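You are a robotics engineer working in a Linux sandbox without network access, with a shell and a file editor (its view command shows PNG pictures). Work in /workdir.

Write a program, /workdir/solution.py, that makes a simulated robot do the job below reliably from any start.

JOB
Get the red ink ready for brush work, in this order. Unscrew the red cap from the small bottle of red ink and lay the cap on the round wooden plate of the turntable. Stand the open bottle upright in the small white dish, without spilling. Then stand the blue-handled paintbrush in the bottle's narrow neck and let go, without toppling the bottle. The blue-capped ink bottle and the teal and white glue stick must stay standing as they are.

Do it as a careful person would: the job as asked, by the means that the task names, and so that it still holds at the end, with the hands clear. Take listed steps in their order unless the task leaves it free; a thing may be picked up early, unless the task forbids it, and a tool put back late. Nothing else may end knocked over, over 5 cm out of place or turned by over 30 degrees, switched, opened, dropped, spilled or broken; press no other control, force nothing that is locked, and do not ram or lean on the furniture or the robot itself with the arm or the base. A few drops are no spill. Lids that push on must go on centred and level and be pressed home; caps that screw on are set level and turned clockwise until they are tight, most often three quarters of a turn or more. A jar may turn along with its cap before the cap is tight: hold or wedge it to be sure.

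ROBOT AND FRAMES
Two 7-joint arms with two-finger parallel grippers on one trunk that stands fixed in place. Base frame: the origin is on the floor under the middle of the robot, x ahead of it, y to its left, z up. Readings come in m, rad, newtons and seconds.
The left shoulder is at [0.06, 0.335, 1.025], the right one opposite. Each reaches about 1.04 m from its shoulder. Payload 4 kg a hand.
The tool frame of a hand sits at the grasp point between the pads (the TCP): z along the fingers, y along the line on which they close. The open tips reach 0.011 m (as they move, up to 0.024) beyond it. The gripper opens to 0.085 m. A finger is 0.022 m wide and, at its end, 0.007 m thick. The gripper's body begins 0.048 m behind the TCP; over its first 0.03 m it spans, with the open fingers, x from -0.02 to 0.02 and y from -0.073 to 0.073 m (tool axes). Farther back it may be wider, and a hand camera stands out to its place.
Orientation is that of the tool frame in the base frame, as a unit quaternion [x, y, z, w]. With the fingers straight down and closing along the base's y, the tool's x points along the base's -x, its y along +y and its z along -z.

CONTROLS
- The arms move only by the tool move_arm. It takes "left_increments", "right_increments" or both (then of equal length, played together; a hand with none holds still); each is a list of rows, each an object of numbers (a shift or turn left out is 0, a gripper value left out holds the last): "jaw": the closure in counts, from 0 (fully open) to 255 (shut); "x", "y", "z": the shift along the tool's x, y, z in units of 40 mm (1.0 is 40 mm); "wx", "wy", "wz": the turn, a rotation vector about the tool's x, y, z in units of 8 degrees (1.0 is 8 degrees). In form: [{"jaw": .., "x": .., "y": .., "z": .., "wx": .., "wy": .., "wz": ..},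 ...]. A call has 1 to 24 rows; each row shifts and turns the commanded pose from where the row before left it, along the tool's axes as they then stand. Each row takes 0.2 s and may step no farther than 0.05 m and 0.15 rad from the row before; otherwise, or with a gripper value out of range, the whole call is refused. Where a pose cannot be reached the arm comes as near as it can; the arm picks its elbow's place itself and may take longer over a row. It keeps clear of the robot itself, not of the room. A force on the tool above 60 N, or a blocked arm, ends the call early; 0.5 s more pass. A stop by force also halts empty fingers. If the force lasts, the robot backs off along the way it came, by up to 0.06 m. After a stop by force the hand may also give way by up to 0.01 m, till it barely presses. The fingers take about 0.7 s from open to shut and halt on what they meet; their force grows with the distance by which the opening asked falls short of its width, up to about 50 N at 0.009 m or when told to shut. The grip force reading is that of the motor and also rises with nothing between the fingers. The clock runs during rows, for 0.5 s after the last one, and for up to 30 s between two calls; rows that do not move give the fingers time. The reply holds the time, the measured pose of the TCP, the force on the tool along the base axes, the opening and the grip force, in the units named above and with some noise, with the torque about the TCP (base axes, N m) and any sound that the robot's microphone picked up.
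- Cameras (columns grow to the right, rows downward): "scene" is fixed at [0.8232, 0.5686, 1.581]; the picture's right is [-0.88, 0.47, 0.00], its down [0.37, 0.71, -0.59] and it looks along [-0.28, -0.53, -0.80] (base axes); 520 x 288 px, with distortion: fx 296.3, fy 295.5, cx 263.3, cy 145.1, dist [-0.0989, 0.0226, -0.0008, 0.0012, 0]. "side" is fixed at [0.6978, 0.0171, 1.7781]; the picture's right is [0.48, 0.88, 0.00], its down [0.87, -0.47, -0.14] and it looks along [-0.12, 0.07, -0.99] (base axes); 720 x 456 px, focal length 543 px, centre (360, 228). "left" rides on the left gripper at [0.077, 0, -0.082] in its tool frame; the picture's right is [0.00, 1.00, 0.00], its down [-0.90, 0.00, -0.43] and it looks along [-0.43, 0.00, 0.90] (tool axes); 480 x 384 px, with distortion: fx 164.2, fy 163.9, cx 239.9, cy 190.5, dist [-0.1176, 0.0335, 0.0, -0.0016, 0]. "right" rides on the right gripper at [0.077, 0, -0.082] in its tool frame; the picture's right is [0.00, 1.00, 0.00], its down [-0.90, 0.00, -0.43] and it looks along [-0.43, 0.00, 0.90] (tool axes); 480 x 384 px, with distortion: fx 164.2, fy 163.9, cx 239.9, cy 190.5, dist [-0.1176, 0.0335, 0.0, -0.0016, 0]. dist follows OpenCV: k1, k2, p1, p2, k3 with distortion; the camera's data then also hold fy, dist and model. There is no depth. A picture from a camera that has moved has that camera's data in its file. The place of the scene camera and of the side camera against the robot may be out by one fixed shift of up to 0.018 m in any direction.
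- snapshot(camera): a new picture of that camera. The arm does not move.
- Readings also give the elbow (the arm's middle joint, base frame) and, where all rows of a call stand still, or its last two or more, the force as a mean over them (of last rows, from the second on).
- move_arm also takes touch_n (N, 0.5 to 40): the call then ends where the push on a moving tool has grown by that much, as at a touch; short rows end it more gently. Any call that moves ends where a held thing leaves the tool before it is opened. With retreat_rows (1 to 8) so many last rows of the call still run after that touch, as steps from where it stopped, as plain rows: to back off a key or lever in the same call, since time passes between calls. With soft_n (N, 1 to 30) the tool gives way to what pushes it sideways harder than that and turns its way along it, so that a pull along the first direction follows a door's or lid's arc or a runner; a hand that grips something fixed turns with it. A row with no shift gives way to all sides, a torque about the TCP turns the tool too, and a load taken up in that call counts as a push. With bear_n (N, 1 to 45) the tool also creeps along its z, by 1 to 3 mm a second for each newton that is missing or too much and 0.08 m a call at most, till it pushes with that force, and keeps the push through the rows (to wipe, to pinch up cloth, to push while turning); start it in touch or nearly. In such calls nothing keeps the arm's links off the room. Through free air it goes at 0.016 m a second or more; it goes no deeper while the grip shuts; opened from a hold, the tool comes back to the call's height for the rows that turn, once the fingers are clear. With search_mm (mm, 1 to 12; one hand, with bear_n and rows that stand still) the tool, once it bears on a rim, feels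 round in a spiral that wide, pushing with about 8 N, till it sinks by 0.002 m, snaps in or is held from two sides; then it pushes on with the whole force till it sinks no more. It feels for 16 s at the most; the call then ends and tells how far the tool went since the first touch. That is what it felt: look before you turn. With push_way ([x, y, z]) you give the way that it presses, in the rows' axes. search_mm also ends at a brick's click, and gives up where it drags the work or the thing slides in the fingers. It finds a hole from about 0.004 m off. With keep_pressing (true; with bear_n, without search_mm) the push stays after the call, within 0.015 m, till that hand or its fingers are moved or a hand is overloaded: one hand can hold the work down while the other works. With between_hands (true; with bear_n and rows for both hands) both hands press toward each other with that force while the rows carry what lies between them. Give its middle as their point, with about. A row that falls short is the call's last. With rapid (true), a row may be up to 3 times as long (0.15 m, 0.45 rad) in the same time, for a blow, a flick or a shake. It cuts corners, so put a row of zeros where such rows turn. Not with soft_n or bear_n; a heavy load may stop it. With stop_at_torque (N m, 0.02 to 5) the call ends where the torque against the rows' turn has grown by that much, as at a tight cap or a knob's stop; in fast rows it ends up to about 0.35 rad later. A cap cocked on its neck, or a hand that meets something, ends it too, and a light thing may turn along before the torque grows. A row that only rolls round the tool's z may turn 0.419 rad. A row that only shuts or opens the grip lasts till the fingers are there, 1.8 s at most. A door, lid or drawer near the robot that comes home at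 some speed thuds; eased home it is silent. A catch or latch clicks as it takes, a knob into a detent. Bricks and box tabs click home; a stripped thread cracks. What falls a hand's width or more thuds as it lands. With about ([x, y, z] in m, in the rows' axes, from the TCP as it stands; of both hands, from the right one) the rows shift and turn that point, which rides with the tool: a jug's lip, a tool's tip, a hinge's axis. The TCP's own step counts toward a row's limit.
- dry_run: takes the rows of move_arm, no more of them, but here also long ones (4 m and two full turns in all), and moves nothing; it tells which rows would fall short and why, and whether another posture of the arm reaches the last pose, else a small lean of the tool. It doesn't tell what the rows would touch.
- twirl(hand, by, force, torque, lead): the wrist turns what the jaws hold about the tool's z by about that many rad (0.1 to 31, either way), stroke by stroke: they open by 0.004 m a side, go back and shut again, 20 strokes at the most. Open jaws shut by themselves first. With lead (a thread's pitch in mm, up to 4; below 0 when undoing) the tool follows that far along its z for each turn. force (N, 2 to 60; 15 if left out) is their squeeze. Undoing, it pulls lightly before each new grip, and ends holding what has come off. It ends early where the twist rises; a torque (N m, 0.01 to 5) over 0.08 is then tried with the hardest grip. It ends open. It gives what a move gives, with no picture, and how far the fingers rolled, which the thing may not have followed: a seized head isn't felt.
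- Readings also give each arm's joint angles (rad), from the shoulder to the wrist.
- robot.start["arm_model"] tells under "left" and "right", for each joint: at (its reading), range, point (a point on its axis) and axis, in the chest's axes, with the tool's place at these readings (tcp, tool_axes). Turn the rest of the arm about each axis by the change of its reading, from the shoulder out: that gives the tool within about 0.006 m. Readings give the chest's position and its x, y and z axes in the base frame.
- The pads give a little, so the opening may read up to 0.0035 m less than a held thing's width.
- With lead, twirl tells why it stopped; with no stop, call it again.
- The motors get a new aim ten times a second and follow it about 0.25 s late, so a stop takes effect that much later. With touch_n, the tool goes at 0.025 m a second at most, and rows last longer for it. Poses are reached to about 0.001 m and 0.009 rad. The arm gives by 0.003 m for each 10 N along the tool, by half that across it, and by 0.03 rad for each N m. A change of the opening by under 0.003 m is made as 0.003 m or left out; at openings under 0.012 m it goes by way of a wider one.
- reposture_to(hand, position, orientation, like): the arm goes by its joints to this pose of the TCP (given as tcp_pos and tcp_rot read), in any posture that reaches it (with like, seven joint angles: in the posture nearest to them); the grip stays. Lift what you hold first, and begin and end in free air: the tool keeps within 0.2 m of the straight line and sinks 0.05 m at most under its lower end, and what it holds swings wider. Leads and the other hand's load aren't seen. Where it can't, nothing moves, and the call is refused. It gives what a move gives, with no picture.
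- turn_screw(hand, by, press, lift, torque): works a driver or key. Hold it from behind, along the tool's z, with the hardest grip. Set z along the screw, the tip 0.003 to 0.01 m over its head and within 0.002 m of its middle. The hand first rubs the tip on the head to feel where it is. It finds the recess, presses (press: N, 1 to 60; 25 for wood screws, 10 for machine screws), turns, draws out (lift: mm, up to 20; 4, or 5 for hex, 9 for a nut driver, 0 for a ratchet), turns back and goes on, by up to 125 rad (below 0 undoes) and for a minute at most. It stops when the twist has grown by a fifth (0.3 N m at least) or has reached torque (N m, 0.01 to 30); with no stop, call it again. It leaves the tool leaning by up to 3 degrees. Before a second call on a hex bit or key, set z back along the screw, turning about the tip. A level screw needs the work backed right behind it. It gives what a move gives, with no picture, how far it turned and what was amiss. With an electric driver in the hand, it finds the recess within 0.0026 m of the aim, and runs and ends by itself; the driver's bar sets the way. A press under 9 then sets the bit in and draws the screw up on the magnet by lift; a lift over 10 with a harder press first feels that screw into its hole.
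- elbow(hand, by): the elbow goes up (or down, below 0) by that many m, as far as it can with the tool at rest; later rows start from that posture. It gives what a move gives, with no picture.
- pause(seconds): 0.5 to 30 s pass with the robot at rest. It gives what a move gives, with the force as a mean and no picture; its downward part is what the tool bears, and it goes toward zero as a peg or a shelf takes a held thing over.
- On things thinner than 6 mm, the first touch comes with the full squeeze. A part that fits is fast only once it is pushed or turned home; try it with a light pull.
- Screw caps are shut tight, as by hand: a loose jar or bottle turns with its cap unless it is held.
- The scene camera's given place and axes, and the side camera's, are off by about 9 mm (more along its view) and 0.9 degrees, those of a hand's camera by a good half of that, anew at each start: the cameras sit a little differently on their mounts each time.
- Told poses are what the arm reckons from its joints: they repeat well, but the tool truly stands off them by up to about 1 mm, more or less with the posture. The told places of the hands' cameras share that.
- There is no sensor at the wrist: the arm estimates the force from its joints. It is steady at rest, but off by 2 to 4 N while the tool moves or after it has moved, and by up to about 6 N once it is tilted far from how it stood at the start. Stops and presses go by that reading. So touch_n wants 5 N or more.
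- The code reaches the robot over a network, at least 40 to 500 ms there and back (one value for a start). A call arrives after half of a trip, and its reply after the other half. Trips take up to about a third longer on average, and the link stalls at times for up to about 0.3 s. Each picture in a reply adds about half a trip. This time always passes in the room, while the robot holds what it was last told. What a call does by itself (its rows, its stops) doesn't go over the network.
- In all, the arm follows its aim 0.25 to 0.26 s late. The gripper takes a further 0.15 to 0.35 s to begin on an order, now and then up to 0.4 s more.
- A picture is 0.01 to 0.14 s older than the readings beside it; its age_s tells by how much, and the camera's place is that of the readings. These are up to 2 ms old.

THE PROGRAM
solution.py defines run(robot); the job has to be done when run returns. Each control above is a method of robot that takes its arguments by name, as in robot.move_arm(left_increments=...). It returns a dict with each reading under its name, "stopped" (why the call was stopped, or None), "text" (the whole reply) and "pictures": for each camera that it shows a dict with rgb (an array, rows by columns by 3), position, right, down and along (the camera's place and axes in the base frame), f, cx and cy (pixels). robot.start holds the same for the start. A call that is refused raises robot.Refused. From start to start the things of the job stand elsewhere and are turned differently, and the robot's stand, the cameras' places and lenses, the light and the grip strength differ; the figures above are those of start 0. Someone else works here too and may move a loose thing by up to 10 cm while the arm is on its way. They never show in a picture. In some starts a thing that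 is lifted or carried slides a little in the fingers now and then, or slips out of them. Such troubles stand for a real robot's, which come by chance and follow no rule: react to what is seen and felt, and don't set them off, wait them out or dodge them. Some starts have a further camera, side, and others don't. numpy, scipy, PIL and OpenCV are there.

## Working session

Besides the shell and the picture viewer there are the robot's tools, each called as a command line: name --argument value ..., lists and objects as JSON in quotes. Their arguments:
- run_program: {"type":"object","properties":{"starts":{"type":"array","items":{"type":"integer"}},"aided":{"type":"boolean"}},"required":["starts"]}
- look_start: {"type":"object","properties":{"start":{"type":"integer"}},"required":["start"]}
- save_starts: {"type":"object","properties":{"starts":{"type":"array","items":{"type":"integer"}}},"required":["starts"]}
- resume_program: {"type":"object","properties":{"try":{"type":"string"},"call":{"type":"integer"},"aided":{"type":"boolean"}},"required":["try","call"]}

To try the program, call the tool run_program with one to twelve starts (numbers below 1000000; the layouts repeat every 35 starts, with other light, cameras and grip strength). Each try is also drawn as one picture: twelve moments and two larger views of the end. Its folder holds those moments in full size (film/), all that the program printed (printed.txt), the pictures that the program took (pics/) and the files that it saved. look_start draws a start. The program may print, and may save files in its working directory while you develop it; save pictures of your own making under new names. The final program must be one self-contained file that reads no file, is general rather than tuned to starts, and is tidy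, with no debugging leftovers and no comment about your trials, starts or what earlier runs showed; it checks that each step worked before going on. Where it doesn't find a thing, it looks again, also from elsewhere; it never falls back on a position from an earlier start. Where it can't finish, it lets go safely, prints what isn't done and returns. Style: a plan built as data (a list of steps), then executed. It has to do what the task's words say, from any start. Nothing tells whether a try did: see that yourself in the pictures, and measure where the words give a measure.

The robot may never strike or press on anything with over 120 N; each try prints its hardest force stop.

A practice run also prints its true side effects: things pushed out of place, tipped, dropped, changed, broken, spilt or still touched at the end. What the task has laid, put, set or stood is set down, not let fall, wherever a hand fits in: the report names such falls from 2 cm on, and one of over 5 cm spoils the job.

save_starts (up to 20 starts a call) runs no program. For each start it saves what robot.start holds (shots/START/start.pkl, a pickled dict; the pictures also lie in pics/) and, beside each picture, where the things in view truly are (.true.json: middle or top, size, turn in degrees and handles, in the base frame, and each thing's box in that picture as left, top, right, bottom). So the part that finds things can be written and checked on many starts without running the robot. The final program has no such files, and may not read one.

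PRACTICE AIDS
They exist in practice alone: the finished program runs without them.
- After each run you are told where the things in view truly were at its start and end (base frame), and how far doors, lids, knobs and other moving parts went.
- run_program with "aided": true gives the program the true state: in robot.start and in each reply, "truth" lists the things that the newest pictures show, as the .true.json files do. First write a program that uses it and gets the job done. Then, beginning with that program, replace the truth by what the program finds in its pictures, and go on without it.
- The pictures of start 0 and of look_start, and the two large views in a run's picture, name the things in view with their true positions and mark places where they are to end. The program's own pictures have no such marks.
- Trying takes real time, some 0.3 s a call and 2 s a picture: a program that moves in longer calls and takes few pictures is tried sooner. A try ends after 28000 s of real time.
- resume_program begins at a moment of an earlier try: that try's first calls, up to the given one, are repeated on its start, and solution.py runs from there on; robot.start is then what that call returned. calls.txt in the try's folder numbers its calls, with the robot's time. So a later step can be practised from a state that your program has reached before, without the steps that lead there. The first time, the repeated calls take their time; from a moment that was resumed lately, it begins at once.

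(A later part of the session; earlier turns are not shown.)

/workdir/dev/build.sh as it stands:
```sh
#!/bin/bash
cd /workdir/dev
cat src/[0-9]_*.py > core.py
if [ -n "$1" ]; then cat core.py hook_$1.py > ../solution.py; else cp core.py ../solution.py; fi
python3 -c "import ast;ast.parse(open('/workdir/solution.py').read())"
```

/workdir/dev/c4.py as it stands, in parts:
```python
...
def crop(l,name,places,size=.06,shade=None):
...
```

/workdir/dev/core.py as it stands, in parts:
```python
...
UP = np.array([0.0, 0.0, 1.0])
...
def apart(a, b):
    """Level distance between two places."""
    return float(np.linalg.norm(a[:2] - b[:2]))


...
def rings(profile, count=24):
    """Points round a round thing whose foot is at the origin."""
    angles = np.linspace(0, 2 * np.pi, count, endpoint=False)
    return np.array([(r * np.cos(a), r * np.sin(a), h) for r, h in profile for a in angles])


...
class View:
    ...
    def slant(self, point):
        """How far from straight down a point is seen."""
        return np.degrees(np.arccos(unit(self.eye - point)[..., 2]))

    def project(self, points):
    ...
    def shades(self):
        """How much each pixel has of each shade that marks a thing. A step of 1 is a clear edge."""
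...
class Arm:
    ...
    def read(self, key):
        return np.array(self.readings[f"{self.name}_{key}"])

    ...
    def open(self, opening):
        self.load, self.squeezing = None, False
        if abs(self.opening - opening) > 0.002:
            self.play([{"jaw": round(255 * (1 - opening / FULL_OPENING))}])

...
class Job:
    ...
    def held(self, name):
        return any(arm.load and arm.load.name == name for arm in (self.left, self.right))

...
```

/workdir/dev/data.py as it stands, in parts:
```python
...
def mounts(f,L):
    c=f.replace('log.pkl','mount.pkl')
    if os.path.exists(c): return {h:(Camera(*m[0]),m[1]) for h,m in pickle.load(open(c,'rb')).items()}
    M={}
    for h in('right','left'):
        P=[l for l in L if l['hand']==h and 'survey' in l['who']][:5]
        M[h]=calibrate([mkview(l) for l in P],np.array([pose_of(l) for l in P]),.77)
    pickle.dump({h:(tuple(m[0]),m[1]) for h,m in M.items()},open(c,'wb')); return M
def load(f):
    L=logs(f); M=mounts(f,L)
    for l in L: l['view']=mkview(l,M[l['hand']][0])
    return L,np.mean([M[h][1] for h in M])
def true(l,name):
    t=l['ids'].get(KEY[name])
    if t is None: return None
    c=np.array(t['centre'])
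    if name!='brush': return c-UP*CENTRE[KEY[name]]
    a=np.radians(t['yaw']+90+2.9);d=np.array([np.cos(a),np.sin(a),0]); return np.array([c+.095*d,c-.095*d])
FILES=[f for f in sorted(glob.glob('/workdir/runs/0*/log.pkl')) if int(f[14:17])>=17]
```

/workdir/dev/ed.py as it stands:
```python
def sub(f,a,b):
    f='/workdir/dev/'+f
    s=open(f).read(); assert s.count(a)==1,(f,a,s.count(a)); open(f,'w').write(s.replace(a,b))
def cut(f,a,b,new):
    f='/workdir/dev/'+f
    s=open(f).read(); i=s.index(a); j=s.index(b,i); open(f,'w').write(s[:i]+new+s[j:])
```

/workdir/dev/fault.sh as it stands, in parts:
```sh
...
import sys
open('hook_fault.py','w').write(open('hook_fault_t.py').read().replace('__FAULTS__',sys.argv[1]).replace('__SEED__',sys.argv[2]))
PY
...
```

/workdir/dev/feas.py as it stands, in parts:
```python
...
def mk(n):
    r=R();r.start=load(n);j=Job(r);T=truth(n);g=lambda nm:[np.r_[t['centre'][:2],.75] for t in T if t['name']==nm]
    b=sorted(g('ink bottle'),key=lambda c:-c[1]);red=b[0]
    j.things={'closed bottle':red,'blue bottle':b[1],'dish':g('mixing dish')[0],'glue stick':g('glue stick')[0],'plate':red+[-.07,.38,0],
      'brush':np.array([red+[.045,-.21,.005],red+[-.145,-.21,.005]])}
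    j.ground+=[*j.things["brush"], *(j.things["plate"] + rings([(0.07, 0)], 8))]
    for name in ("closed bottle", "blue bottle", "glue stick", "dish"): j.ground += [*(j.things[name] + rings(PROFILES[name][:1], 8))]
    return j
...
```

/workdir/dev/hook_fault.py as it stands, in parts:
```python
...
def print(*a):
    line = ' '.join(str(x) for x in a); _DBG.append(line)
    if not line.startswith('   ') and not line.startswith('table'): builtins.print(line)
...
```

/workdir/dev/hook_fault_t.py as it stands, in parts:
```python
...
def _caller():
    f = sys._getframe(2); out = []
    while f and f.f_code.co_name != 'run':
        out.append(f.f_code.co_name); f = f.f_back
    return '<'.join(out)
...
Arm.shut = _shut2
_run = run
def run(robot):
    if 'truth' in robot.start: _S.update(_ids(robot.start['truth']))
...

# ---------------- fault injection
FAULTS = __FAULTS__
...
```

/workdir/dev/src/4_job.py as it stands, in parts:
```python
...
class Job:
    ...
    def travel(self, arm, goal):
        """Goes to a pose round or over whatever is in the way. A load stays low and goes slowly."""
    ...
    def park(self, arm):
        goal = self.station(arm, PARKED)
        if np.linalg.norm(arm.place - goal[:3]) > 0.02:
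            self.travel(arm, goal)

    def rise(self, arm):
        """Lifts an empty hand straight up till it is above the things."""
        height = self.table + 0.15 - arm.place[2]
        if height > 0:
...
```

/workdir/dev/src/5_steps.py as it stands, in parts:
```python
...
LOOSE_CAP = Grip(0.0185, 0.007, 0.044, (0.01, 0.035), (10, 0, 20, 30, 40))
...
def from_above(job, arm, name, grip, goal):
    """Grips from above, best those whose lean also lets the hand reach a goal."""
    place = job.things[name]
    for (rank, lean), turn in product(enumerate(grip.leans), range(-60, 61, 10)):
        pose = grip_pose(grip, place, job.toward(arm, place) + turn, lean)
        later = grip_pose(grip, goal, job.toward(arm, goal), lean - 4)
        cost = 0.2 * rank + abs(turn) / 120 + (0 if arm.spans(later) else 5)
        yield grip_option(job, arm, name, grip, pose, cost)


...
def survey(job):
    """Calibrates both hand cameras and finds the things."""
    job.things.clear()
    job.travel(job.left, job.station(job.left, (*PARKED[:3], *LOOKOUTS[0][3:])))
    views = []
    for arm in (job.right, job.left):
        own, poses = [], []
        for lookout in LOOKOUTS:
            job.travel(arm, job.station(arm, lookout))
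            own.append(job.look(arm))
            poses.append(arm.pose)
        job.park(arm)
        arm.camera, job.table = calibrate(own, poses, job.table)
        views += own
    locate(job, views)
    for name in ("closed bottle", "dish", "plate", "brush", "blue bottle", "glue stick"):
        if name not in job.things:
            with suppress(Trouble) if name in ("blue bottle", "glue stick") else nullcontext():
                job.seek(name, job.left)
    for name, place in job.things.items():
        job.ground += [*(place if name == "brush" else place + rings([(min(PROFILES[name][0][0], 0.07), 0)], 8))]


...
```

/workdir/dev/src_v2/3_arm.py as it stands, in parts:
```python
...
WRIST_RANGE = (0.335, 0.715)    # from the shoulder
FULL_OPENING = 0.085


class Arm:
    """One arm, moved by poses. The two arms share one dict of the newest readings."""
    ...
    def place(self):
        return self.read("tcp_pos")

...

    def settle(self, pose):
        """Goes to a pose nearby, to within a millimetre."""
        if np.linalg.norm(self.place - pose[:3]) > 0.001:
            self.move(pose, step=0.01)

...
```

```bash
cd /workdir; python3 - <<'E'
import pickle,glob,numpy as np
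np.set_printoptions(suppress=True,precision=2,linewidth=200)
for f in sorted(glob.glob('shots/*/start.pkl'),key=lambda f:int(f.split('/')[1])):
    d=pickle.load(open(f,'rb'))
    print(f.split('/')[1].rjust(3),*(f"{np.array(d[h+'_joint angles'])} {np.array(d[h+'_tcp_pos'])}" for h in('left','right')))
E
```

```text
  0 [ 0.08  0.14 -0.28  1.53  0.04  1.48  2.78] [0.41 0.21 1.1 ] [-0.04  0.34 -0.69  1.5   0.22  1.38  2.48] [ 0.44 -0.15  1.05]
  1 [-0.55  0.65 -1.3   1.53  0.63  1.44  2.36] [0.48 0.25 1.02] [ 0.26  0.37 -0.41  1.33  0.15  1.47  2.48] [ 0.45 -0.1   1.08]
  2 [ 0.    0.13 -0.36  1.47  0.05  1.54  2.78] [0.41 0.22 1.12] [-0.17  0.54 -0.81  1.37  0.39  1.4   2.5 ] [ 0.51 -0.18  1.03]
  3 [-0.33  0.37 -1.07  1.42  0.32  1.54  2.41] [0.43 0.17 1.1 ] [-0.27  0.27 -0.86  1.47  0.21  1.49  2.55] [ 0.42 -0.19  1.1 ]
  4 [-0.18  0.32 -0.81  1.51  0.23  1.42  2.5 ] [0.43 0.17 1.07] [-0.3   0.52 -0.95  1.36  0.41  1.47  2.51] [ 0.5  -0.21  1.05]
  5 [-0.01  0.15 -0.4   1.49  0.06  1.51  2.75] [0.41 0.21 1.12] [-0.51  0.3  -1.15  1.44  0.27  1.57  2.52] [ 0.41 -0.21  1.12]
  6 [ 0.    0.2  -0.47  1.4   0.09  1.56  2.68] [0.42 0.19 1.13] [-0.3   0.51 -0.93  1.4   0.4   1.43  2.53] [ 0.5  -0.21  1.05]
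  7 [-0.04  0.24 -0.59  1.4   0.13  1.53  2.61] [0.42 0.18 1.11] [ 0.08  0.33 -0.59  1.29  0.18  1.57  2.5 ] [ 0.44 -0.13  1.12]
  8 [-0.22  0.3  -0.88  1.36  0.23  1.58  2.5 ] [0.43 0.17 1.12] [-0.26  0.54 -0.9   1.43  0.42  1.37  2.49] [ 0.51 -0.2   1.02]
  9 [-0.27  0.39 -0.69  1.48  0.25  1.35  2.71] [0.49 0.24 1.04] [-0.14  0.33 -0.79  1.51  0.24  1.4   2.48] [ 0.43 -0.16  1.06]
 10 [-0.41  0.38 -0.82  1.5   0.28  1.38  2.71] [0.47 0.26 1.05] [ 0.    0.3  -0.63  1.32  0.17  1.58  2.53] [ 0.43 -0.15  1.12]
 11 [-0.06  0.28 -0.65  1.44  0.16  1.49  2.57] [0.43 0.17 1.1 ] [-0.59  0.6  -1.36  1.41  0.58  1.59  2.42] [ 0.48 -0.26  1.08]
 12 [-0.58  0.47 -1.44  1.51  0.46  1.57  2.3 ] [0.41 0.2  1.1 ] [-0.47  0.55 -1.15  1.45  0.5   1.46  2.47] [ 0.49 -0.24  1.05]
 13 [ 0.03  0.26 -0.51  1.5   0.13  1.41  2.6 ] [0.43 0.17 1.07] [ 0.14  0.34 -0.53  1.31  0.17  1.53  2.49] [ 0.44 -0.12  1.1 ]
 14 [-0.09  0.48 -0.65  1.35  0.29  1.41  2.59] [0.51 0.19 1.04] [-0.61  0.59 -1.34  1.47  0.57  1.53  2.43] [ 0.48 -0.26  1.06]
 15 [-0.01  0.27 -0.58  1.45  0.15  1.46  2.57] [0.43 0.16 1.09] [-0.31  0.52 -0.96  1.39  0.43  1.44  2.51] [ 0.5  -0.21  1.04]
 16 [ 0.07  0.23 -0.43  1.39  0.09  1.55  2.65] [0.42 0.18 1.12] [-0.22  0.31 -0.85  1.51  0.24  1.42  2.5 ] [ 0.43 -0.17  1.07]
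 17 [ 0.14  0.29 -0.41  1.52  0.12  1.35  2.58] [0.43 0.15 1.05] [-0.65  0.57 -1.33  1.5   0.56  1.5   2.46] [ 0.47 -0.27  1.05]
 18 [-0.01  0.24 -0.53  1.46  0.12  1.47  2.62] [0.42 0.18 1.1 ] [-0.56  0.58 -1.24  1.5   0.55  1.46  2.44] [ 0.48 -0.25  1.04]
 19 [-0.34  0.38 -1.08  1.48  0.33  1.48  2.4 ] [0.43 0.17 1.08] [-0.68  0.32 -1.33  1.49  0.32  1.58  2.5 ] [ 0.4  -0.22  1.12]
 20 [-0.33  0.37 -1.07  1.4   0.32  1.56  2.42] [0.43 0.17 1.11] [-0.72  0.52 -1.36  1.46  0.51  1.57  2.53] [ 0.46 -0.29  1.08]
 21 [ 0.08  0.3  -0.53  1.38  0.15  1.51  2.55] [0.44 0.15 1.1 ] [-0.18  0.52 -0.8   1.38  0.37  1.39  2.52] [ 0.51 -0.19  1.03]
 22 [-0.28  0.16 -0.68  1.58  0.1   1.44  2.73] [0.4  0.22 1.09] [-0.23  0.5  -0.81  1.42  0.36  1.37  2.54] [ 0.5  -0.2   1.03]
 23 [-0.47  0.39 -0.89  1.5   0.3   1.4   2.7 ] [0.47 0.27 1.06] [-0.18  0.53 -0.8   1.39  0.38  1.38  2.52] [ 0.51 -0.19  1.02]
 24 [ 0.08  0.29 -0.54  1.32  0.15  1.57  2.54] [0.44 0.15 1.12] [-0.19  0.52 -0.81  1.4   0.37  1.38  2.53] [ 0.51 -0.19  1.03]
 25 [-0.06  0.55 -0.73  1.29  0.36  1.44  2.5 ] [0.52 0.16 1.04] [-0.44  0.32 -1.1   1.51  0.29  1.48  2.48] [ 0.42 -0.2   1.09]
 26 [-0.    0.25 -0.53  1.51  0.13  1.41  2.61] [0.43 0.17 1.07] [-0.22  0.46 -0.77  1.37  0.32  1.44  2.6 ] [ 0.5  -0.21  1.06]
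 27 [-0.19  0.35 -0.85  1.54  0.26  1.38  2.46] [0.43 0.16 1.05] [-0.05  0.28 -0.64  1.39  0.17  1.53  2.56] [ 0.43 -0.16  1.11]
 28 [ 0.04  0.21 -0.43  1.5   0.09  1.45  2.67] [0.42 0.18 1.09] [-0.17  0.28 -0.78  1.4   0.19  1.54  2.55] [ 0.42 -0.18  1.11]
 29 [-0.15  0.31 -0.43  1.49  0.13  1.37  2.85] [0.48 0.26 1.06] [ 0.1   0.4  -0.6   1.48  0.23  1.34  2.42] [ 0.45 -0.11  1.03]
 30 [-0.54  0.71 -1.32  1.37  0.69  1.56  2.43] [0.52 0.27 1.04] [ 0.09  0.34 -0.57  1.4   0.18  1.45  2.48] [ 0.44 -0.13  1.08]
 31 [-0.14  0.43 -0.62  1.43  0.25  1.36  2.66] [0.5  0.21 1.03] [-0.58  0.36 -1.28  1.54  0.35  1.5   2.44] [ 0.41 -0.21  1.09]
 32 [ 0.23  0.33 -0.39  1.33  0.12  1.51  2.53] [0.44 0.12 1.1 ] [ 2.13 -0.45  1.35  1.59  0.44  1.65  2.38] [ 0.38 -0.25  1.12]
 33 [ 0.21  0.36 -0.45  1.38  0.16  1.43  2.48] [0.45 0.11 1.07] [-0.41  0.55 -1.11  1.4   0.49  1.49  2.46] [ 0.5  -0.22  1.05]
 34 [-0.02  0.28 -0.59  1.51  0.15  1.4   2.57] [0.43 0.17 1.07] [-0.12  0.33 -0.76  1.51  0.23  1.39  2.48] [ 0.43 -0.16  1.06]
```

```bash
cd /workdir; python3 - <<'E'
import glob,re,collections
C=collections.Counter();N=0;seen={}
for f in sorted(glob.glob('runs/0*/printed.txt')):
    L=open(f).read().splitlines(); s=int(f.split('start')[1].split('/')[0]); real=[];pend=collections.Counter()
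    for l in L:
        m=re.match(r'INJECT drop (cap|brush|open bottle|closed bottle)',l)
        if m: pend[m[1]]+=1
        m=re.search(r'the (cap|brush|open bottle|closed bottle) slipped',l)
        if m:
            if pend[m[1]]: pend[m[1]]-=1
            else: real.append(m[1])
    if real: seen.setdefault(s,[]).append((f[5:8],real))
for s in sorted(seen): print(s,seen[s])
E
```

```text
9 [('014', ['brush'])]
12 [('014', ['open bottle'])]
18 [('018', ['brush'])]
20 [('018', ['closed bottle', 'closed bottle', 'brush'])]
21 [('018', ['brush'])]
25 [('018', ['open bottle'])]
27 [('018', ['open bottle'])]
38 [('020', ['closed bottle'])]
41 [('020', ['open bottle'])]
49 [('021', ['open bottle']), ('022', ['open bottle'])]
51 [('021', ['brush'])]
61 [('023', ['closed bottle'])]
```

```bash
cd /workdir/dev; python3 - <<'E'
from ed import *
sub('src/3_arm.py','FULL_OPENING = 0.085\n','FULL_OPENING = 0.085\nELBOW_UP = [0.0, 0.3, 0.0, 1.5, 0.0, 1.3]   # joint angles in radians, without the wrist\'s roll\n')
sub('src/3_arm.py','''    def settle(self, pose):''','''    def untwist(self):
        """With the hand in free air, brings back a shoulder that has turned far toward its stop."""
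        joints = self.read("joint angles")
        if abs(joints[0]) > 1.2:
            with suppress(self.robot.Refused):
                self.readings.update(self.robot.reposture_to(
                    hand=self.name, position=self.place.tolist(), orientation=self.read("tcp_rot").tolist(),
                    like=[*ELBOW_UP, float(joints[6])]))

    def settle(self, pose):''')
sub('src/4_job.py','''            self.travel(arm, goal)

    def rise''','''            self.travel(arm, goal)
        if not arm.load:
            arm.untwist()

    def rise''')
sub('src/5_steps.py','''    job.things.clear()
''','''    job.things.clear()
    job.left.untwist()
    job.right.untwist()
''')
sub('src/5_steps.py','''product(enumerate(grip.leans), range(-60, 61, 10))''','''product(enumerate(grip.leans), range(-90, 91, 10))''')
sub('hook_log.py','''_run = run
''','''_untw = Arm.untwist
def _untw2(self):
    a = self.read('joint angles'); _untw(self); b = self.read('joint angles')
    print('   joints', self.name, a.round(2), *(('->', b.round(2)) if abs(a - b).max() > .05 else ()))
    if abs(a[0]) > 1.2: print('UNTWIST', self.name, a.round(2), b.round(2), _caller()[:50])
Arm.untwist = _untw2
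_run = run
''')
s=open('hook_fault_t.py').read(); i=s.index('# ---------------- fault injection')
open('hook_fault_t.py','w').write(open('hook_log.py').read()+'\n\n'+s[i:])
E
./build.sh log; cd ..; cat > dev/t9.py <<'E'
import sys; sys.path.insert(0,'dev')
from data import *
from feas import mk
L=pickle.load(open('runs/023_start62/log.pkl','rb')); j=mk(62%35); j.things={k:np.array(x) for k,x in L[-1]['things'].items()}
for arm in (j.left,j.right):
    O=sorted(from_above(j,arm,'cap',LOOSE_CAP,j.things['plate']),key=lambda o:-o.gap)
    print([(o.poses[1][3:].round(),round(o.gap,4)) for o in O[:4]])
E
python3 dev/t9.py
```

```text
[(array([-51.,   0.]), 0.0063), (array([-41.,  10.]), 0.0048), (array([-51.,  10.]), 0.0024), (array([-61.,   0.]), 0.0022)]
[(array([-26.,  20.]), -0.0045), (array([-36.,  40.]), -0.0066), (array([-16.,  20.]), -0.0067), (array([-26.,  30.]), -0.0071)]
```

```bash
cd /workdir; sed -i "s/^for arm in/j.things['cap']=np.array([.707,.061,.75])\nfor arm in/" dev/t9.py; python3 dev/t9.py
```

```text
[(array([-103.,   10.]), 0.0013), (array([-103.,   20.]), 0.0012), (array([47., 10.]), -0.0018), (array([-93.,  30.]), -0.0022)]
[(array([41., 10.]), -0.0024), (array([51., 10.]), -0.0028), (array([61., 10.]), -0.0029), (array([31., 10.]), -0.0031)]
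```

```bash
cd /workdir/dev; python3 - <<'E'
from ed import *
sub('src/5_steps.py','''product(enumerate(grip.leans), range(-90, 91, 10))''','''product(enumerate(grip.leans), range(-60, 61, 10))''')
E
./build.sh log
```

```text
(no output)
```

run_program --starts '[58,32,65,66,67,68]' --aided true

```text
start 58: the program ran to its end; ended at 323 s after 216 calls; force stops 0; side effects: none; picture: runs/026_start58/film.png
truly, at the start (base frame, m): ink bottle middle [0.72, 0.0, 0.778], turned -90.0 degrees; turntable top [0.65, 0.38, 0.795], turned -90.0 degrees; mixing dish middle [0.757, 0.207, 0.765], turned 132.0 degrees; ink brush middle [0.67, -0.21, 0.755], turned -90.0 degrees; ink bottle middle [0.76, -0.11, 0.778], turned -90.0 degrees; glue stick middle [0.57, 0.206, 0.798], turned 1.0 degrees; turntable plate middle [0.65, 0.38, 0.788], turned to -0.0 degrees (shut 0.0, open 360.0); ink bottle cap middle [0.76, -0.11, 0.803], turned -90.0 degrees; model turntable middle [0.65, 0.38, 0.765], turned -90.0 degrees; ink bottle cap middle [0.72, 0.0, 0.803], turned -90.0 degrees
truly, at the end (base frame, m): ink bottle middle [0.759, 0.205, 0.785], turned -93.0 degrees; turntable top [0.65, 0.38, 0.795], turned -90.0 degrees; mixing dish middle [0.757, 0.207, 0.765], turned 132.0 degrees; ink brush middle [0.775, 0.215, 0.849], turned -169.0 degrees; ink bottle middle [0.76, -0.11, 0.778], turned -90.0 degrees; glue stick middle [0.57, 0.206, 0.798], turned 1.0 degrees; ink bottle cap middle [0.651, 0.381, 0.801], turned -92.0 degrees; turntable plate middle [0.65, 0.38, 0.788], turned to -0.0 degrees (shut 0.0, open 360.0)
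truly, parts that move: turntable plate turns from 0 (shut) to 360 (open) degrees: -0 at the start, -0 to -0 on the way, -0 at the end
UNTWIST left [ 2.45 -0.79  1.41  1.47  0.79  1.76  2.22] [-0.16  0.3  -0.44  1.43  0.13  1.44  2.86] survey<attempt
The job is done.

start 32: the program ran to its end; ended at 325 s after 231 calls; force stops 0; side effects: none; picture: runs/026_start32/film.png
truly, at the start (base frame, m): ink bottle middle [0.67, -0.1, 0.778], turned -90.0 degrees; turntable top [0.6, 0.28, 0.795], turned -90.0 degrees; mixing dish middle [0.589, 0.006, 0.765], turned -81.0 degrees; ink brush middle [0.62, -0.31, 0.755], turned -90.0 degrees; ink bottle middle [0.71, -0.21, 0.778], turned -90.0 degrees; glue stick middle [0.597, 0.151, 0.798], turned -155.0 degrees; turntable plate middle [0.6, 0.28, 0.788], turned to -0.0 degrees (shut 0.0, open 360.0); ink bottle cap middle [0.67, -0.1, 0.803], turned -90.0 degrees
truly, at the end (base frame, m): ink bottle middle [0.59, 0.005, 0.785], turned -98.0 degrees; turntable top [0.6, 0.28, 0.795], turned -90.0 degrees; mixing dish middle [0.589, 0.006, 0.765], turned -81.0 degrees; ink brush middle [0.607, 0.012, 0.849], turned 174.0 degrees; ink bottle middle [0.71, -0.21, 0.778], turned -90.0 degrees; glue stick middle [0.597, 0.151, 0.798], turned -155.0 degrees; ink bottle cap middle [0.602, 0.283, 0.801], turned -65.0 degrees; turntable plate middle [0.6, 0.28, 0.788], turned to -0.3 degrees (shut 0.0, open 360.0); model turntable middle [0.6, 0.28, 0.765], turned -90.0 degrees; ink bottle cap middle [0.71, -0.21, 0.803], turned -90.0 degrees
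truly, parts that move: turntable plate turns from 0 (shut) to 360 (open) degrees: -0 at the start, -0.3 to -0 on the way, -0.3 at the end
UNTWIST right [ 2.13 -0.44  1.35  1.59  0.44  1.65  2.38] [ 0.01  0.05 -0.23  1.56  0.02  1.53  2.9 ] survey<attempt
While trying to stand the red ink where both hands reach it: the closed bottle slipped out of the left hand.
The job is done.

start 65: the program ran to its end; ended at 344 s after 231 calls; force stops 0; side effects: none; picture: runs/026_start65/film.png
truly, at the start (base frame, m): ink bottle middle [0.72, 0.0, 0.778], turned -90.0 degrees; turntable top [0.65, 0.38, 0.795], turned -90.0 degrees; mixing dish middle [0.699, 0.156, 0.765], turned -82.0 degrees; ink brush middle [0.67, -0.21, 0.755], turned -90.0 degrees; ink bottle middle [0.76, -0.11, 0.778], turned -90.0 degrees; glue stick middle [0.562, 0.223, 0.798], turned 91.0 degrees; turntable plate middle [0.65, 0.38, 0.788], turned to -0.0 degrees (shut 0.0, open 360.0)
truly, at the end (base frame, m): ink bottle middle [0.7, 0.156, 0.785], turned -88.0 degrees; turntable top [0.65, 0.38, 0.795], turned -90.0 degrees; mixing dish middle [0.699, 0.156, 0.765], turned -82.0 degrees; ink brush middle [0.716, 0.166, 0.849], turned -177.0 degrees; ink bottle middle [0.76, -0.11, 0.778], turned -90.0 degrees; glue stick middle [0.562, 0.223, 0.798], turned 91.0 degrees; ink bottle cap middle [0.649, 0.38, 0.801], turned -26.0 degrees; turntable plate middle [0.65, 0.38, 0.788], turned to 0.5 degrees (shut 0.0, open 360.0)
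truly, parts that move: turntable plate turns from 0 (shut) to 360 (open) degrees: -0 at the start, -0 to 0.5 on the way, 0.5 at the end
The job is done.

start 66: the program ran to its end; ended at 328 s after 218 calls; force stops 0; side effects: none; picture: runs/026_start66/film.png
truly, at the start (base frame, m): ink bottle middle [0.72, -0.1, 0.778], turned -90.0 degrees; turntable top [0.65, 0.28, 0.795], turned -90.0 degrees; mixing dish middle [0.605, 0.054, 0.765], turned 62.0 degrees; ink brush middle [0.67, -0.31, 0.755], turned -90.0 degrees; ink bottle middle [0.76, -0.21, 0.778], turned -90.0 degrees; glue stick middle [0.738, 0.395, 0.798], turned -35.0 degrees; ink bottle cap middle [0.76, -0.21, 0.803], turned -90.0 degrees; ink bottle cap middle [0.72, -0.1, 0.803], turned -90.0 degrees; turntable plate middle [0.65, 0.28, 0.788], turned to -0.0 degrees (shut 0.0, open 360.0); model turntable middle [0.65, 0.28, 0.765], turned -90.0 degrees
truly, at the end (base frame, m): ink bottle middle [0.606, 0.052, 0.785], turned -90.0 degrees; turntable top [0.65, 0.28, 0.795], turned -91.0 degrees; mixing dish middle [0.605, 0.054, 0.765], turned 62.0 degrees; ink brush middle [0.622, 0.061, 0.849], turned -174.0 degrees; ink bottle middle [0.76, -0.21, 0.778], turned -90.0 degrees; glue stick middle [0.738, 0.395, 0.798], turned -35.0 degrees; ink bottle cap middle [0.652, 0.284, 0.801], turned -44.0 degrees; turntable plate middle [0.65, 0.28, 0.788], turned to -0.6 degrees (shut 0.0, open 360.0); ink bottle cap middle [0.76, -0.21, 0.803], turned -90.0 degrees
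truly, parts that move: turntable plate turns from 0 (shut) to 360 (open) degrees: -0 at the start, -0.6 to -0 on the way, -0.6 at the end
The job is done.

start 67: the program ran to its end; ended at 347 s after 240 calls; force stops 0; side effects: none; picture: runs/026_start67/film.png
truly, at the start (base frame, m): ink bottle middle [0.67, -0.1, 0.778], turned -90.0 degrees; turntable top [0.6, 0.28, 0.795], turned -90.0 degrees; mixing dish middle [0.589, 0.006, 0.765], turned -81.0 degrees; ink brush middle [0.62, -0.31, 0.755], turned -90.0 degrees; ink bottle middle [0.71, -0.21, 0.778], turned -90.0 degrees; glue stick middle [0.597, 0.151, 0.798], turned -155.0 degrees; turntable plate middle [0.6, 0.28, 0.788], turned to -0.0 degrees (shut 0.0, open 360.0); ink bottle cap middle [0.67, -0.1, 0.803], turned -90.0 degrees; ink bottle cap middle [0.71, -0.21, 0.803], turned -90.0 degrees
truly, at the end (base frame, m): ink bottle middle [0.588, 0.006, 0.785], turned -96.0 degrees; turntable top [0.6, 0.28, 0.795], turned -90.0 degrees; mixing dish middle [0.589, 0.006, 0.765], turned -81.0 degrees; ink brush middle [0.605, 0.012, 0.849], turned -161.0 degrees; ink bottle middle [0.71, -0.21, 0.778], turned -90.0 degrees; glue stick middle [0.597, 0.151, 0.798], turned -155.0 degrees; ink bottle cap middle [0.602, 0.284, 0.801], turned -64.0 degrees; turntable plate middle [0.6, 0.28, 0.788], turned to -0.1 degrees (shut 0.0, open 360.0); ink bottle cap middle [0.71, -0.21, 0.803], turned -90.0 degrees
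truly, parts that move: turntable plate turns from 0 (shut) to 360 (open) degrees: -0 at the start, -0.1 to -0 on the way, -0.1 at the end
While trying to stand the brush in the bottle's neck: the brush did not go into the neck.
The job is done.

start 68: the program ran to its end; ended at 324 s after 217 calls; force stops 0; side effects: none; picture: runs/026_start68/film.png
truly, at the start (base frame, m): ink bottle middle [0.67, -0.1, 0.778], turned -90.0 degrees; turntable top [0.6, 0.28, 0.795], turned -90.0 degrees; mixing dish middle [0.58, 0.022, 0.765], turned 25.0 degrees; ink brush middle [0.62, -0.31, 0.755], turned -90.0 degrees; ink bottle middle [0.71, -0.21, 0.778], turned -90.0 degrees; glue stick middle [0.599, 0.135, 0.798], turned 137.0 degrees; turntable plate middle [0.6, 0.28, 0.788], turned to -0.0 degrees (shut 0.0, open 360.0); ink bottle cap middle [0.67, -0.1, 0.803], turned -90.0 degrees; ink bottle cap middle [0.71, -0.21, 0.803], turned -90.0 degrees
truly, at the end (base frame, m): ink bottle middle [0.58, 0.021, 0.785], turned -96.0 degrees; turntable top [0.6, 0.28, 0.795], turned -90.0 degrees; mixing dish middle [0.58, 0.022, 0.765], turned 25.0 degrees; ink brush middle [0.595, 0.031, 0.849], turned 177.0 degrees; ink bottle middle [0.71, -0.21, 0.778], turned -90.0 degrees; glue stick middle [0.599, 0.135, 0.798], turned 137.0 degrees; ink bottle cap middle [0.601, 0.282, 0.801], turned -46.0 degrees; turntable plate middle [0.6, 0.28, 0.788], turned to -0.4 degrees (shut 0.0, open 360.0); ink bottle cap middle [0.71, -0.21, 0.803], turned -90.0 degrees
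truly, parts that move: turntable plate turns from 0 (shut) to 360 (open) degrees: -0 at the start, -0.4 to -0 on the way, -0.4 at the end
The job is done.
```

```bash
cd /workdir; grep -h joints runs/026_start{58,65,66,67}/debug.txt | cut -c1-100 | awk '{k=$2; if(last[k]!=$0)print; last[k]=$0}'; echo; grep -v "note.*refresh" runs/026_start67/debug.txt | grep -v joints | tail -32 | cut -c1-200
```

```text
   joints left [ 2.45 -0.79  1.41  1.47  0.79  1.76  2.22] -> [-0.16  0.3  -0.44  1.43  0.13  1.44  
   joints right [-0.39  0.56 -1.1   1.38  0.49  1.5   2.46]
   joints right [ 0.06  0.    0.37  1.94 -0.13  0.87  0.38]
   joints left [ 0.22  0.02  0.55  2.   -0.17  0.8   0.42]
   joints right [ 0.05  0.03  0.37  1.98 -0.17  0.81  0.42]
   joints left [ 0.1   0.02  0.41  2.   -0.15  0.79  0.4 ]
   joints right [-0.02  0.03  0.3   1.99 -0.16  0.8   0.41]
   joints left [-0.35  0.04 -0.04  1.98 -0.14  0.8   0.4 ]
   joints right [-0.04  0.03  0.28  2.   -0.16  0.79  0.41]
   joints left [ 0.63  0.02  0.97  2.   -0.18  0.81  0.44]
   joints left [-0.23  0.18 -0.68  1.54  0.12  1.46  2.7 ]
   joints right [-0.05  0.28 -0.65  1.4   0.17  1.52  2.56]
   joints right [ 0.49  0.03  0.83  2.03 -0.19  0.77  0.45]
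   joints left [ 0.25  0.02  0.58  2.   -0.17  0.8   0.43]
   joints right [ 0.49  0.04  0.83  2.03 -0.2   0.77  0.47]
   joints right [ 0.49  0.03  0.83  2.03 -0.2   0.77  0.47]
   joints left [ 0.17  0.03  0.49  2.   -0.16  0.8   0.41]
   joints right [ 0.8   0.02  1.15  2.01 -0.19  0.8   0.45]
   joints left [-0.18  0.04  0.14  1.99 -0.16  0.8   0.41]
   joints left [-0.18  0.04  0.14  1.98 -0.16  0.8   0.41]
   joints right [ 1.05  0.03  1.42  2.01 -0.2   0.8   0.48]
   joints left [ 0.71  0.01  1.05  2.02 -0.17  0.78  0.44]
   joints left [ 0.21  0.36 -0.48  1.26  0.16  1.56  2.48]
   joints right [-0.64  0.52 -1.23  1.54  0.49  1.43  2.52]
   joints right [ 0.03  0.02  0.35  1.96 -0.15  0.84  0.4 ]
   joints left [ 0.21  0.02  0.53  1.98 -0.15  0.82  0.4 ]
   joints left [ 0.15  0.02  0.48  1.99 -0.17  0.81  0.42]
   joints right [ 0.52  0.01  0.86  2.   -0.16  0.8   0.43]
   joints right [ 0.52  0.01  0.85  2.   -0.17  0.8   0.43]
   joints left [-0.24  0.03  0.07  1.98 -0.14  0.81  0.39]
   joints right [ 0.12  0.02  0.45  1.99 -0.17  0.81  0.42]
   joints left [ 0.38  0.02  0.71  2.   -0.17  0.8   0.42]
   joints left [-0.27  0.43 -1.05  1.5   0.37  1.43  2.34]
   joints right [-0.53  0.37 -1.26  1.47  0.35  1.56  2.42]
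   joints right [ 0.03  0.02  0.35  1.98 -0.16  0.82  0.4 ]
   joints left [ 0.09  0.02  0.41  1.99 -0.16  0.8   0.42]
   joints left [ 0.05  0.03  0.37  1.99 -0.17  0.81  0.42]
   joints right [ 0.27  0.02  0.61  2.   -0.18  0.81  0.43]
   joints left [-0.33  0.03 -0.02  1.99 -0.14  0.79  0.4 ]
   joints left [-0.31  0.04 -0.01  1.98 -0.13  0.8   0.38]
   joints left [-0.33  0.04 -0.01  1.98 -0.16  0.8   0.41]
   joints right [ 0.5   0.02  0.84  2.   -0.18  0.81  0.44]
   joints left [-0.43  0.04 -0.12  1.98 -0.14  0.8   0.39]

   stop left move<feel_toward<set_down<stand_bottle<attempt [0.5859 0.0074 0.794 ] [-0.5 -0.9  0.3] stopped in row 14 (left hand): TOUCH
   T 22 stays<set_down<stand_bottle<attempt red [0.59, 0.004, 0.785] -96.0 0
   note 22 stays<set_down<stand_bottle<attempt open bottle seen upd err [-0.  -0.8 -0.3] 
   note 23 stays<as_planned<close_in<grip_brush<take_brush<at brush seen upd err [-1.3 -0.1  0.2] 
   note 24 stays<as_planned<close_in<grip_brush<take_brush<at brush seen upd err [-1.2 -0.3  0.2] 
   stop right move<feel_toward<grip_brush<take_brush<attempt [ 0.5882 -0.3114  0.7763] [ 0.  -2.5  0.6] stopped in row 8 (right hand): TOUCH
   shut right 0.0084 [ 0.5889 -0.3115  0.7771  3.43   25.0578] [ 0.7 -2.3 -1.2] 266.1
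   T 25 views_of_held_brush<check_aim<aim_brush< brush [0.598, 0.008, 0.931] -173.0 5
   note 25 check_aim<aim_brush<stand_brush<attempt dish seen  err [ 0.6 -1.6 -0.3] 
   held 25 (array([-2.5, -1.4, -1.4]), array([-1.3,  0.5, -0.5]))
   note 25 check_aim<aim_brush<stand_brush<attempt open bottle seen  err [-0.  -0.8 -0.3] 
   stop right move<feel_toward<stand_brush<attempt [ 0.5746 -0.0059  0.8876] [ 0.8 -2.   0.3] stopped in row 6 (right hand): TOUCH
   T 26 stand_brush<attempt brush [0.593, 0.005, 0.856] -173.0 4
   held 26 (array([32.8, 18.9,  5.4]), array([10.9,  6.7,  3.2]))
   T 27 watch<search_views<seek<start_over<stand brush [0.48, -0.42, 0.994] -82.0 86
   note 27 seek<start_over<stand_brush<attempt open bottle seen upd err [-5.2  5.6 -0.3] 
While trying to stand the brush in the bottle's neck: the brush did not go into the neck.
   T 28 views_of_held_brush<check_aim<aim_brush< brush [0.593, 0.014, 0.931] -173.0 4
   note 28 check_aim<aim_brush<stand_brush<attempt dish seen  err [ 0.6 -1.6 -0.3] 
   held 28 (array([-0.4, -0.2, -1.3]), array([-0.5, -0.3, -0.4]))
   note 28 check_aim<aim_brush<stand_brush<attempt open bottle seen  err [-5.2  5.6 -0.3] 
   stop right move<feel_toward<stand_brush<attempt [0.57  0.001 0.889] [ 1.2 -1.   0.2] stopped in row 5 (right hand): TOUCH
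   T 29 stand_brush<attempt red [0.588, 0.006, 0.785] -96.0 0
   T 29 stand_brush<attempt brush [0.588, 0.011, 0.856] -173.0 4
   held 29 (array([2.5, 1.4, 0.3]), array([-0.5,  0.3, -0.2]))
   T 30 stand_brush<attempt brush [0.605, 0.012, 0.849] -161.0 22
   note 30 stand_brush<attempt brush seen upd err [-20.2  -2.4   8.7] BAD
   note 31 withdraw<attempt brush seen  err [-20.2  -2.4   8.7] BAD
   note 31 withdraw<attempt dish seen  err [ 0.6 -1.6 -0.3] 
   note 32 withdraw<attempt cap seen  err [-0.3 -0.9  0.2] 
   note 32 withdraw<attempt plate seen  err [-0.3 -0.1 -0.3] 
The job is done.
```

```bash
cd /workdir; cat dev/logs.py; cat > dev/t10.py <<'E'
import sys; sys.path.insert(0,'dev')
from data import *
L,t=load('runs/026_start67/log.pkl')
ims=[]
for n in (25,26,27):
    l=L[n]; v=l['view']; im=np.ascontiguousarray(v.rgb); im=cv2.resize(im,None,fx=4,fy=4,interpolation=cv2.INTER_CUBIC)
    b=true(l,'open bottle'); b=l['things']['open bottle'] if b is None else b
    c=v.project(b+(.06 if n<27 else .03)*UP)*4; x,y=c.astype(int)
    sh=cv2.resize((np.clip(v.shades['blue' if n<27 else 'ink']*(1 if n<27 else .3),0,1)*255).astype(np.uint8),None,fx=4,fy=4)
    if n==27:
        for p in v.project(b+rings([(0.019,.009),(0.019,.033),(.0105,.048)]))*4+1.5: cv2.circle(im,tuple(p.astype(int)),1,(0,255,0),-1)
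        print(v.slant(b))
    r=220; crop=lambda a:a[max(y-r,0):y+r,x-r:x+r]
    ims.append(np.vstack([crop(im),crop(np.dstack([sh]*3))]))
cv2.imwrite('dev/s1.png',np.hstack(ims)[...,::-1])
E
python3 dev/t10.py
```

```text
import pickle,cv2,numpy as np,glob
def logs(f):
    L=pickle.load(open(f if f.endswith('pkl') else f+'/log.pkl','rb'))
    for l in L: l['pic']['rgb']=cv2.imdecode(l['pic']['rgb'],1)
    return L
if __name__=='__main__':
    import sys; from sheet import sheet
    L=logs(sys.argv[1]); idx=eval(sys.argv[2]); ims=[]
    for i in idx:
        if i>=len(L): continue
        im=L[i]['pic']['rgb'][...,::-1].copy(); cv2.putText(im,f"{i} {L[i]['hand'][0]} {L[i]['who'][-28:]}",(4,378),0,.5,(0,255,255),1); ims.append(im)
    sheet(ims,int(sys.argv[3]) if len(sys.argv)>3 else 4,'/workdir/dev/s1.png',float(sys.argv[4]) if len(sys.argv)>4 else 1)
9.341236718301252
```

View /workdir/dev/s1.png

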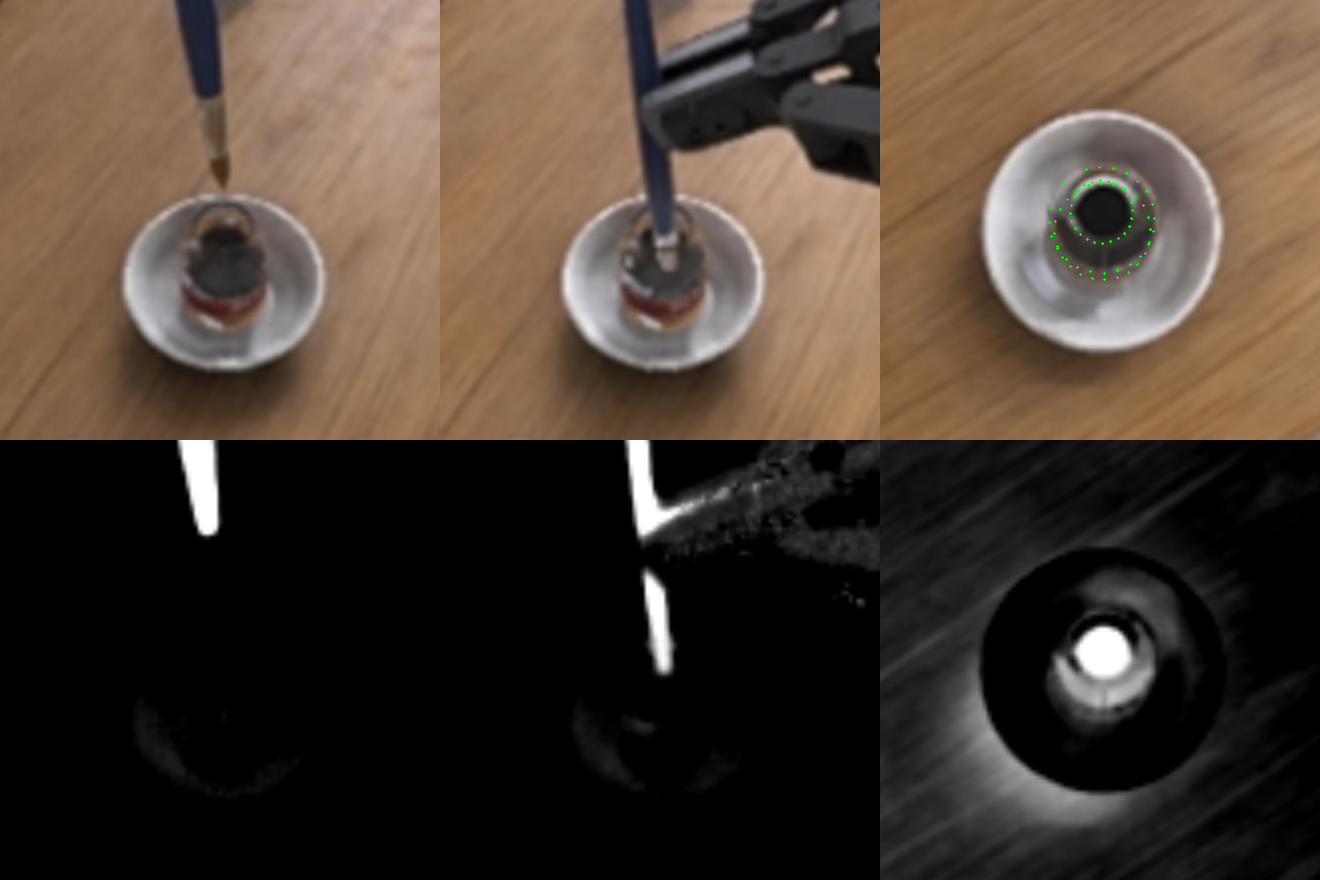

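```bash
cd /workdir; cat > dev/e15.py <<'E'
# open-bottle fits and held-brush candidates over all logs
import sys; sys.path.insert(0,'dev')
from data import *
import core
out=[];held=[]
for f in FILES:
    try: L,t=load(f)
    except Exception as e: print(f,e); continue
    for n,l in enumerate(L):
        if 'ids' not in l: continue
        v=l['view']
        if 'open bottle' in l['things'] and not (l['load'] and l['load'][0]=='open bottle') and not (l['other'][2] and l['other'][2][0]=='open bottle'):
            b=true(l,'open bottle')
            if b is not None and v.slant(b+.033*UP)<42 and (l['ids']['red'].get('tilt') or 0)<3:
                br=l['ids'].get('brush')
                if not (br and br['centre'][2]>.8 and apart(np.array(br['centre']),b)<.05): out.append((f,n,l['who'],b,l['pic'],tuple(mounts(f,L)[l['hand']][0]),v.clear>0))
        if l['other'][2] and l['other'][2][0]=='brush' and ('check_aim' in l['who'] or l['who'].startswith('stand_brush')):
            held.append((f,n,l['who'],l['ids'].get('brush'),l['pic'],tuple(mounts(f,L)[l['hand']][0]),v.clear>0,l['other'],l['things']['open bottle']))
pickle.dump((out,held),open('dev/e15.pkl','wb')); print(len(out),len(held))
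E
time timeout 570 python3 dev/e15.py
```

```text
330 83
real	9m19.019s
user	10m7.416s
sys	0m7.332s
```

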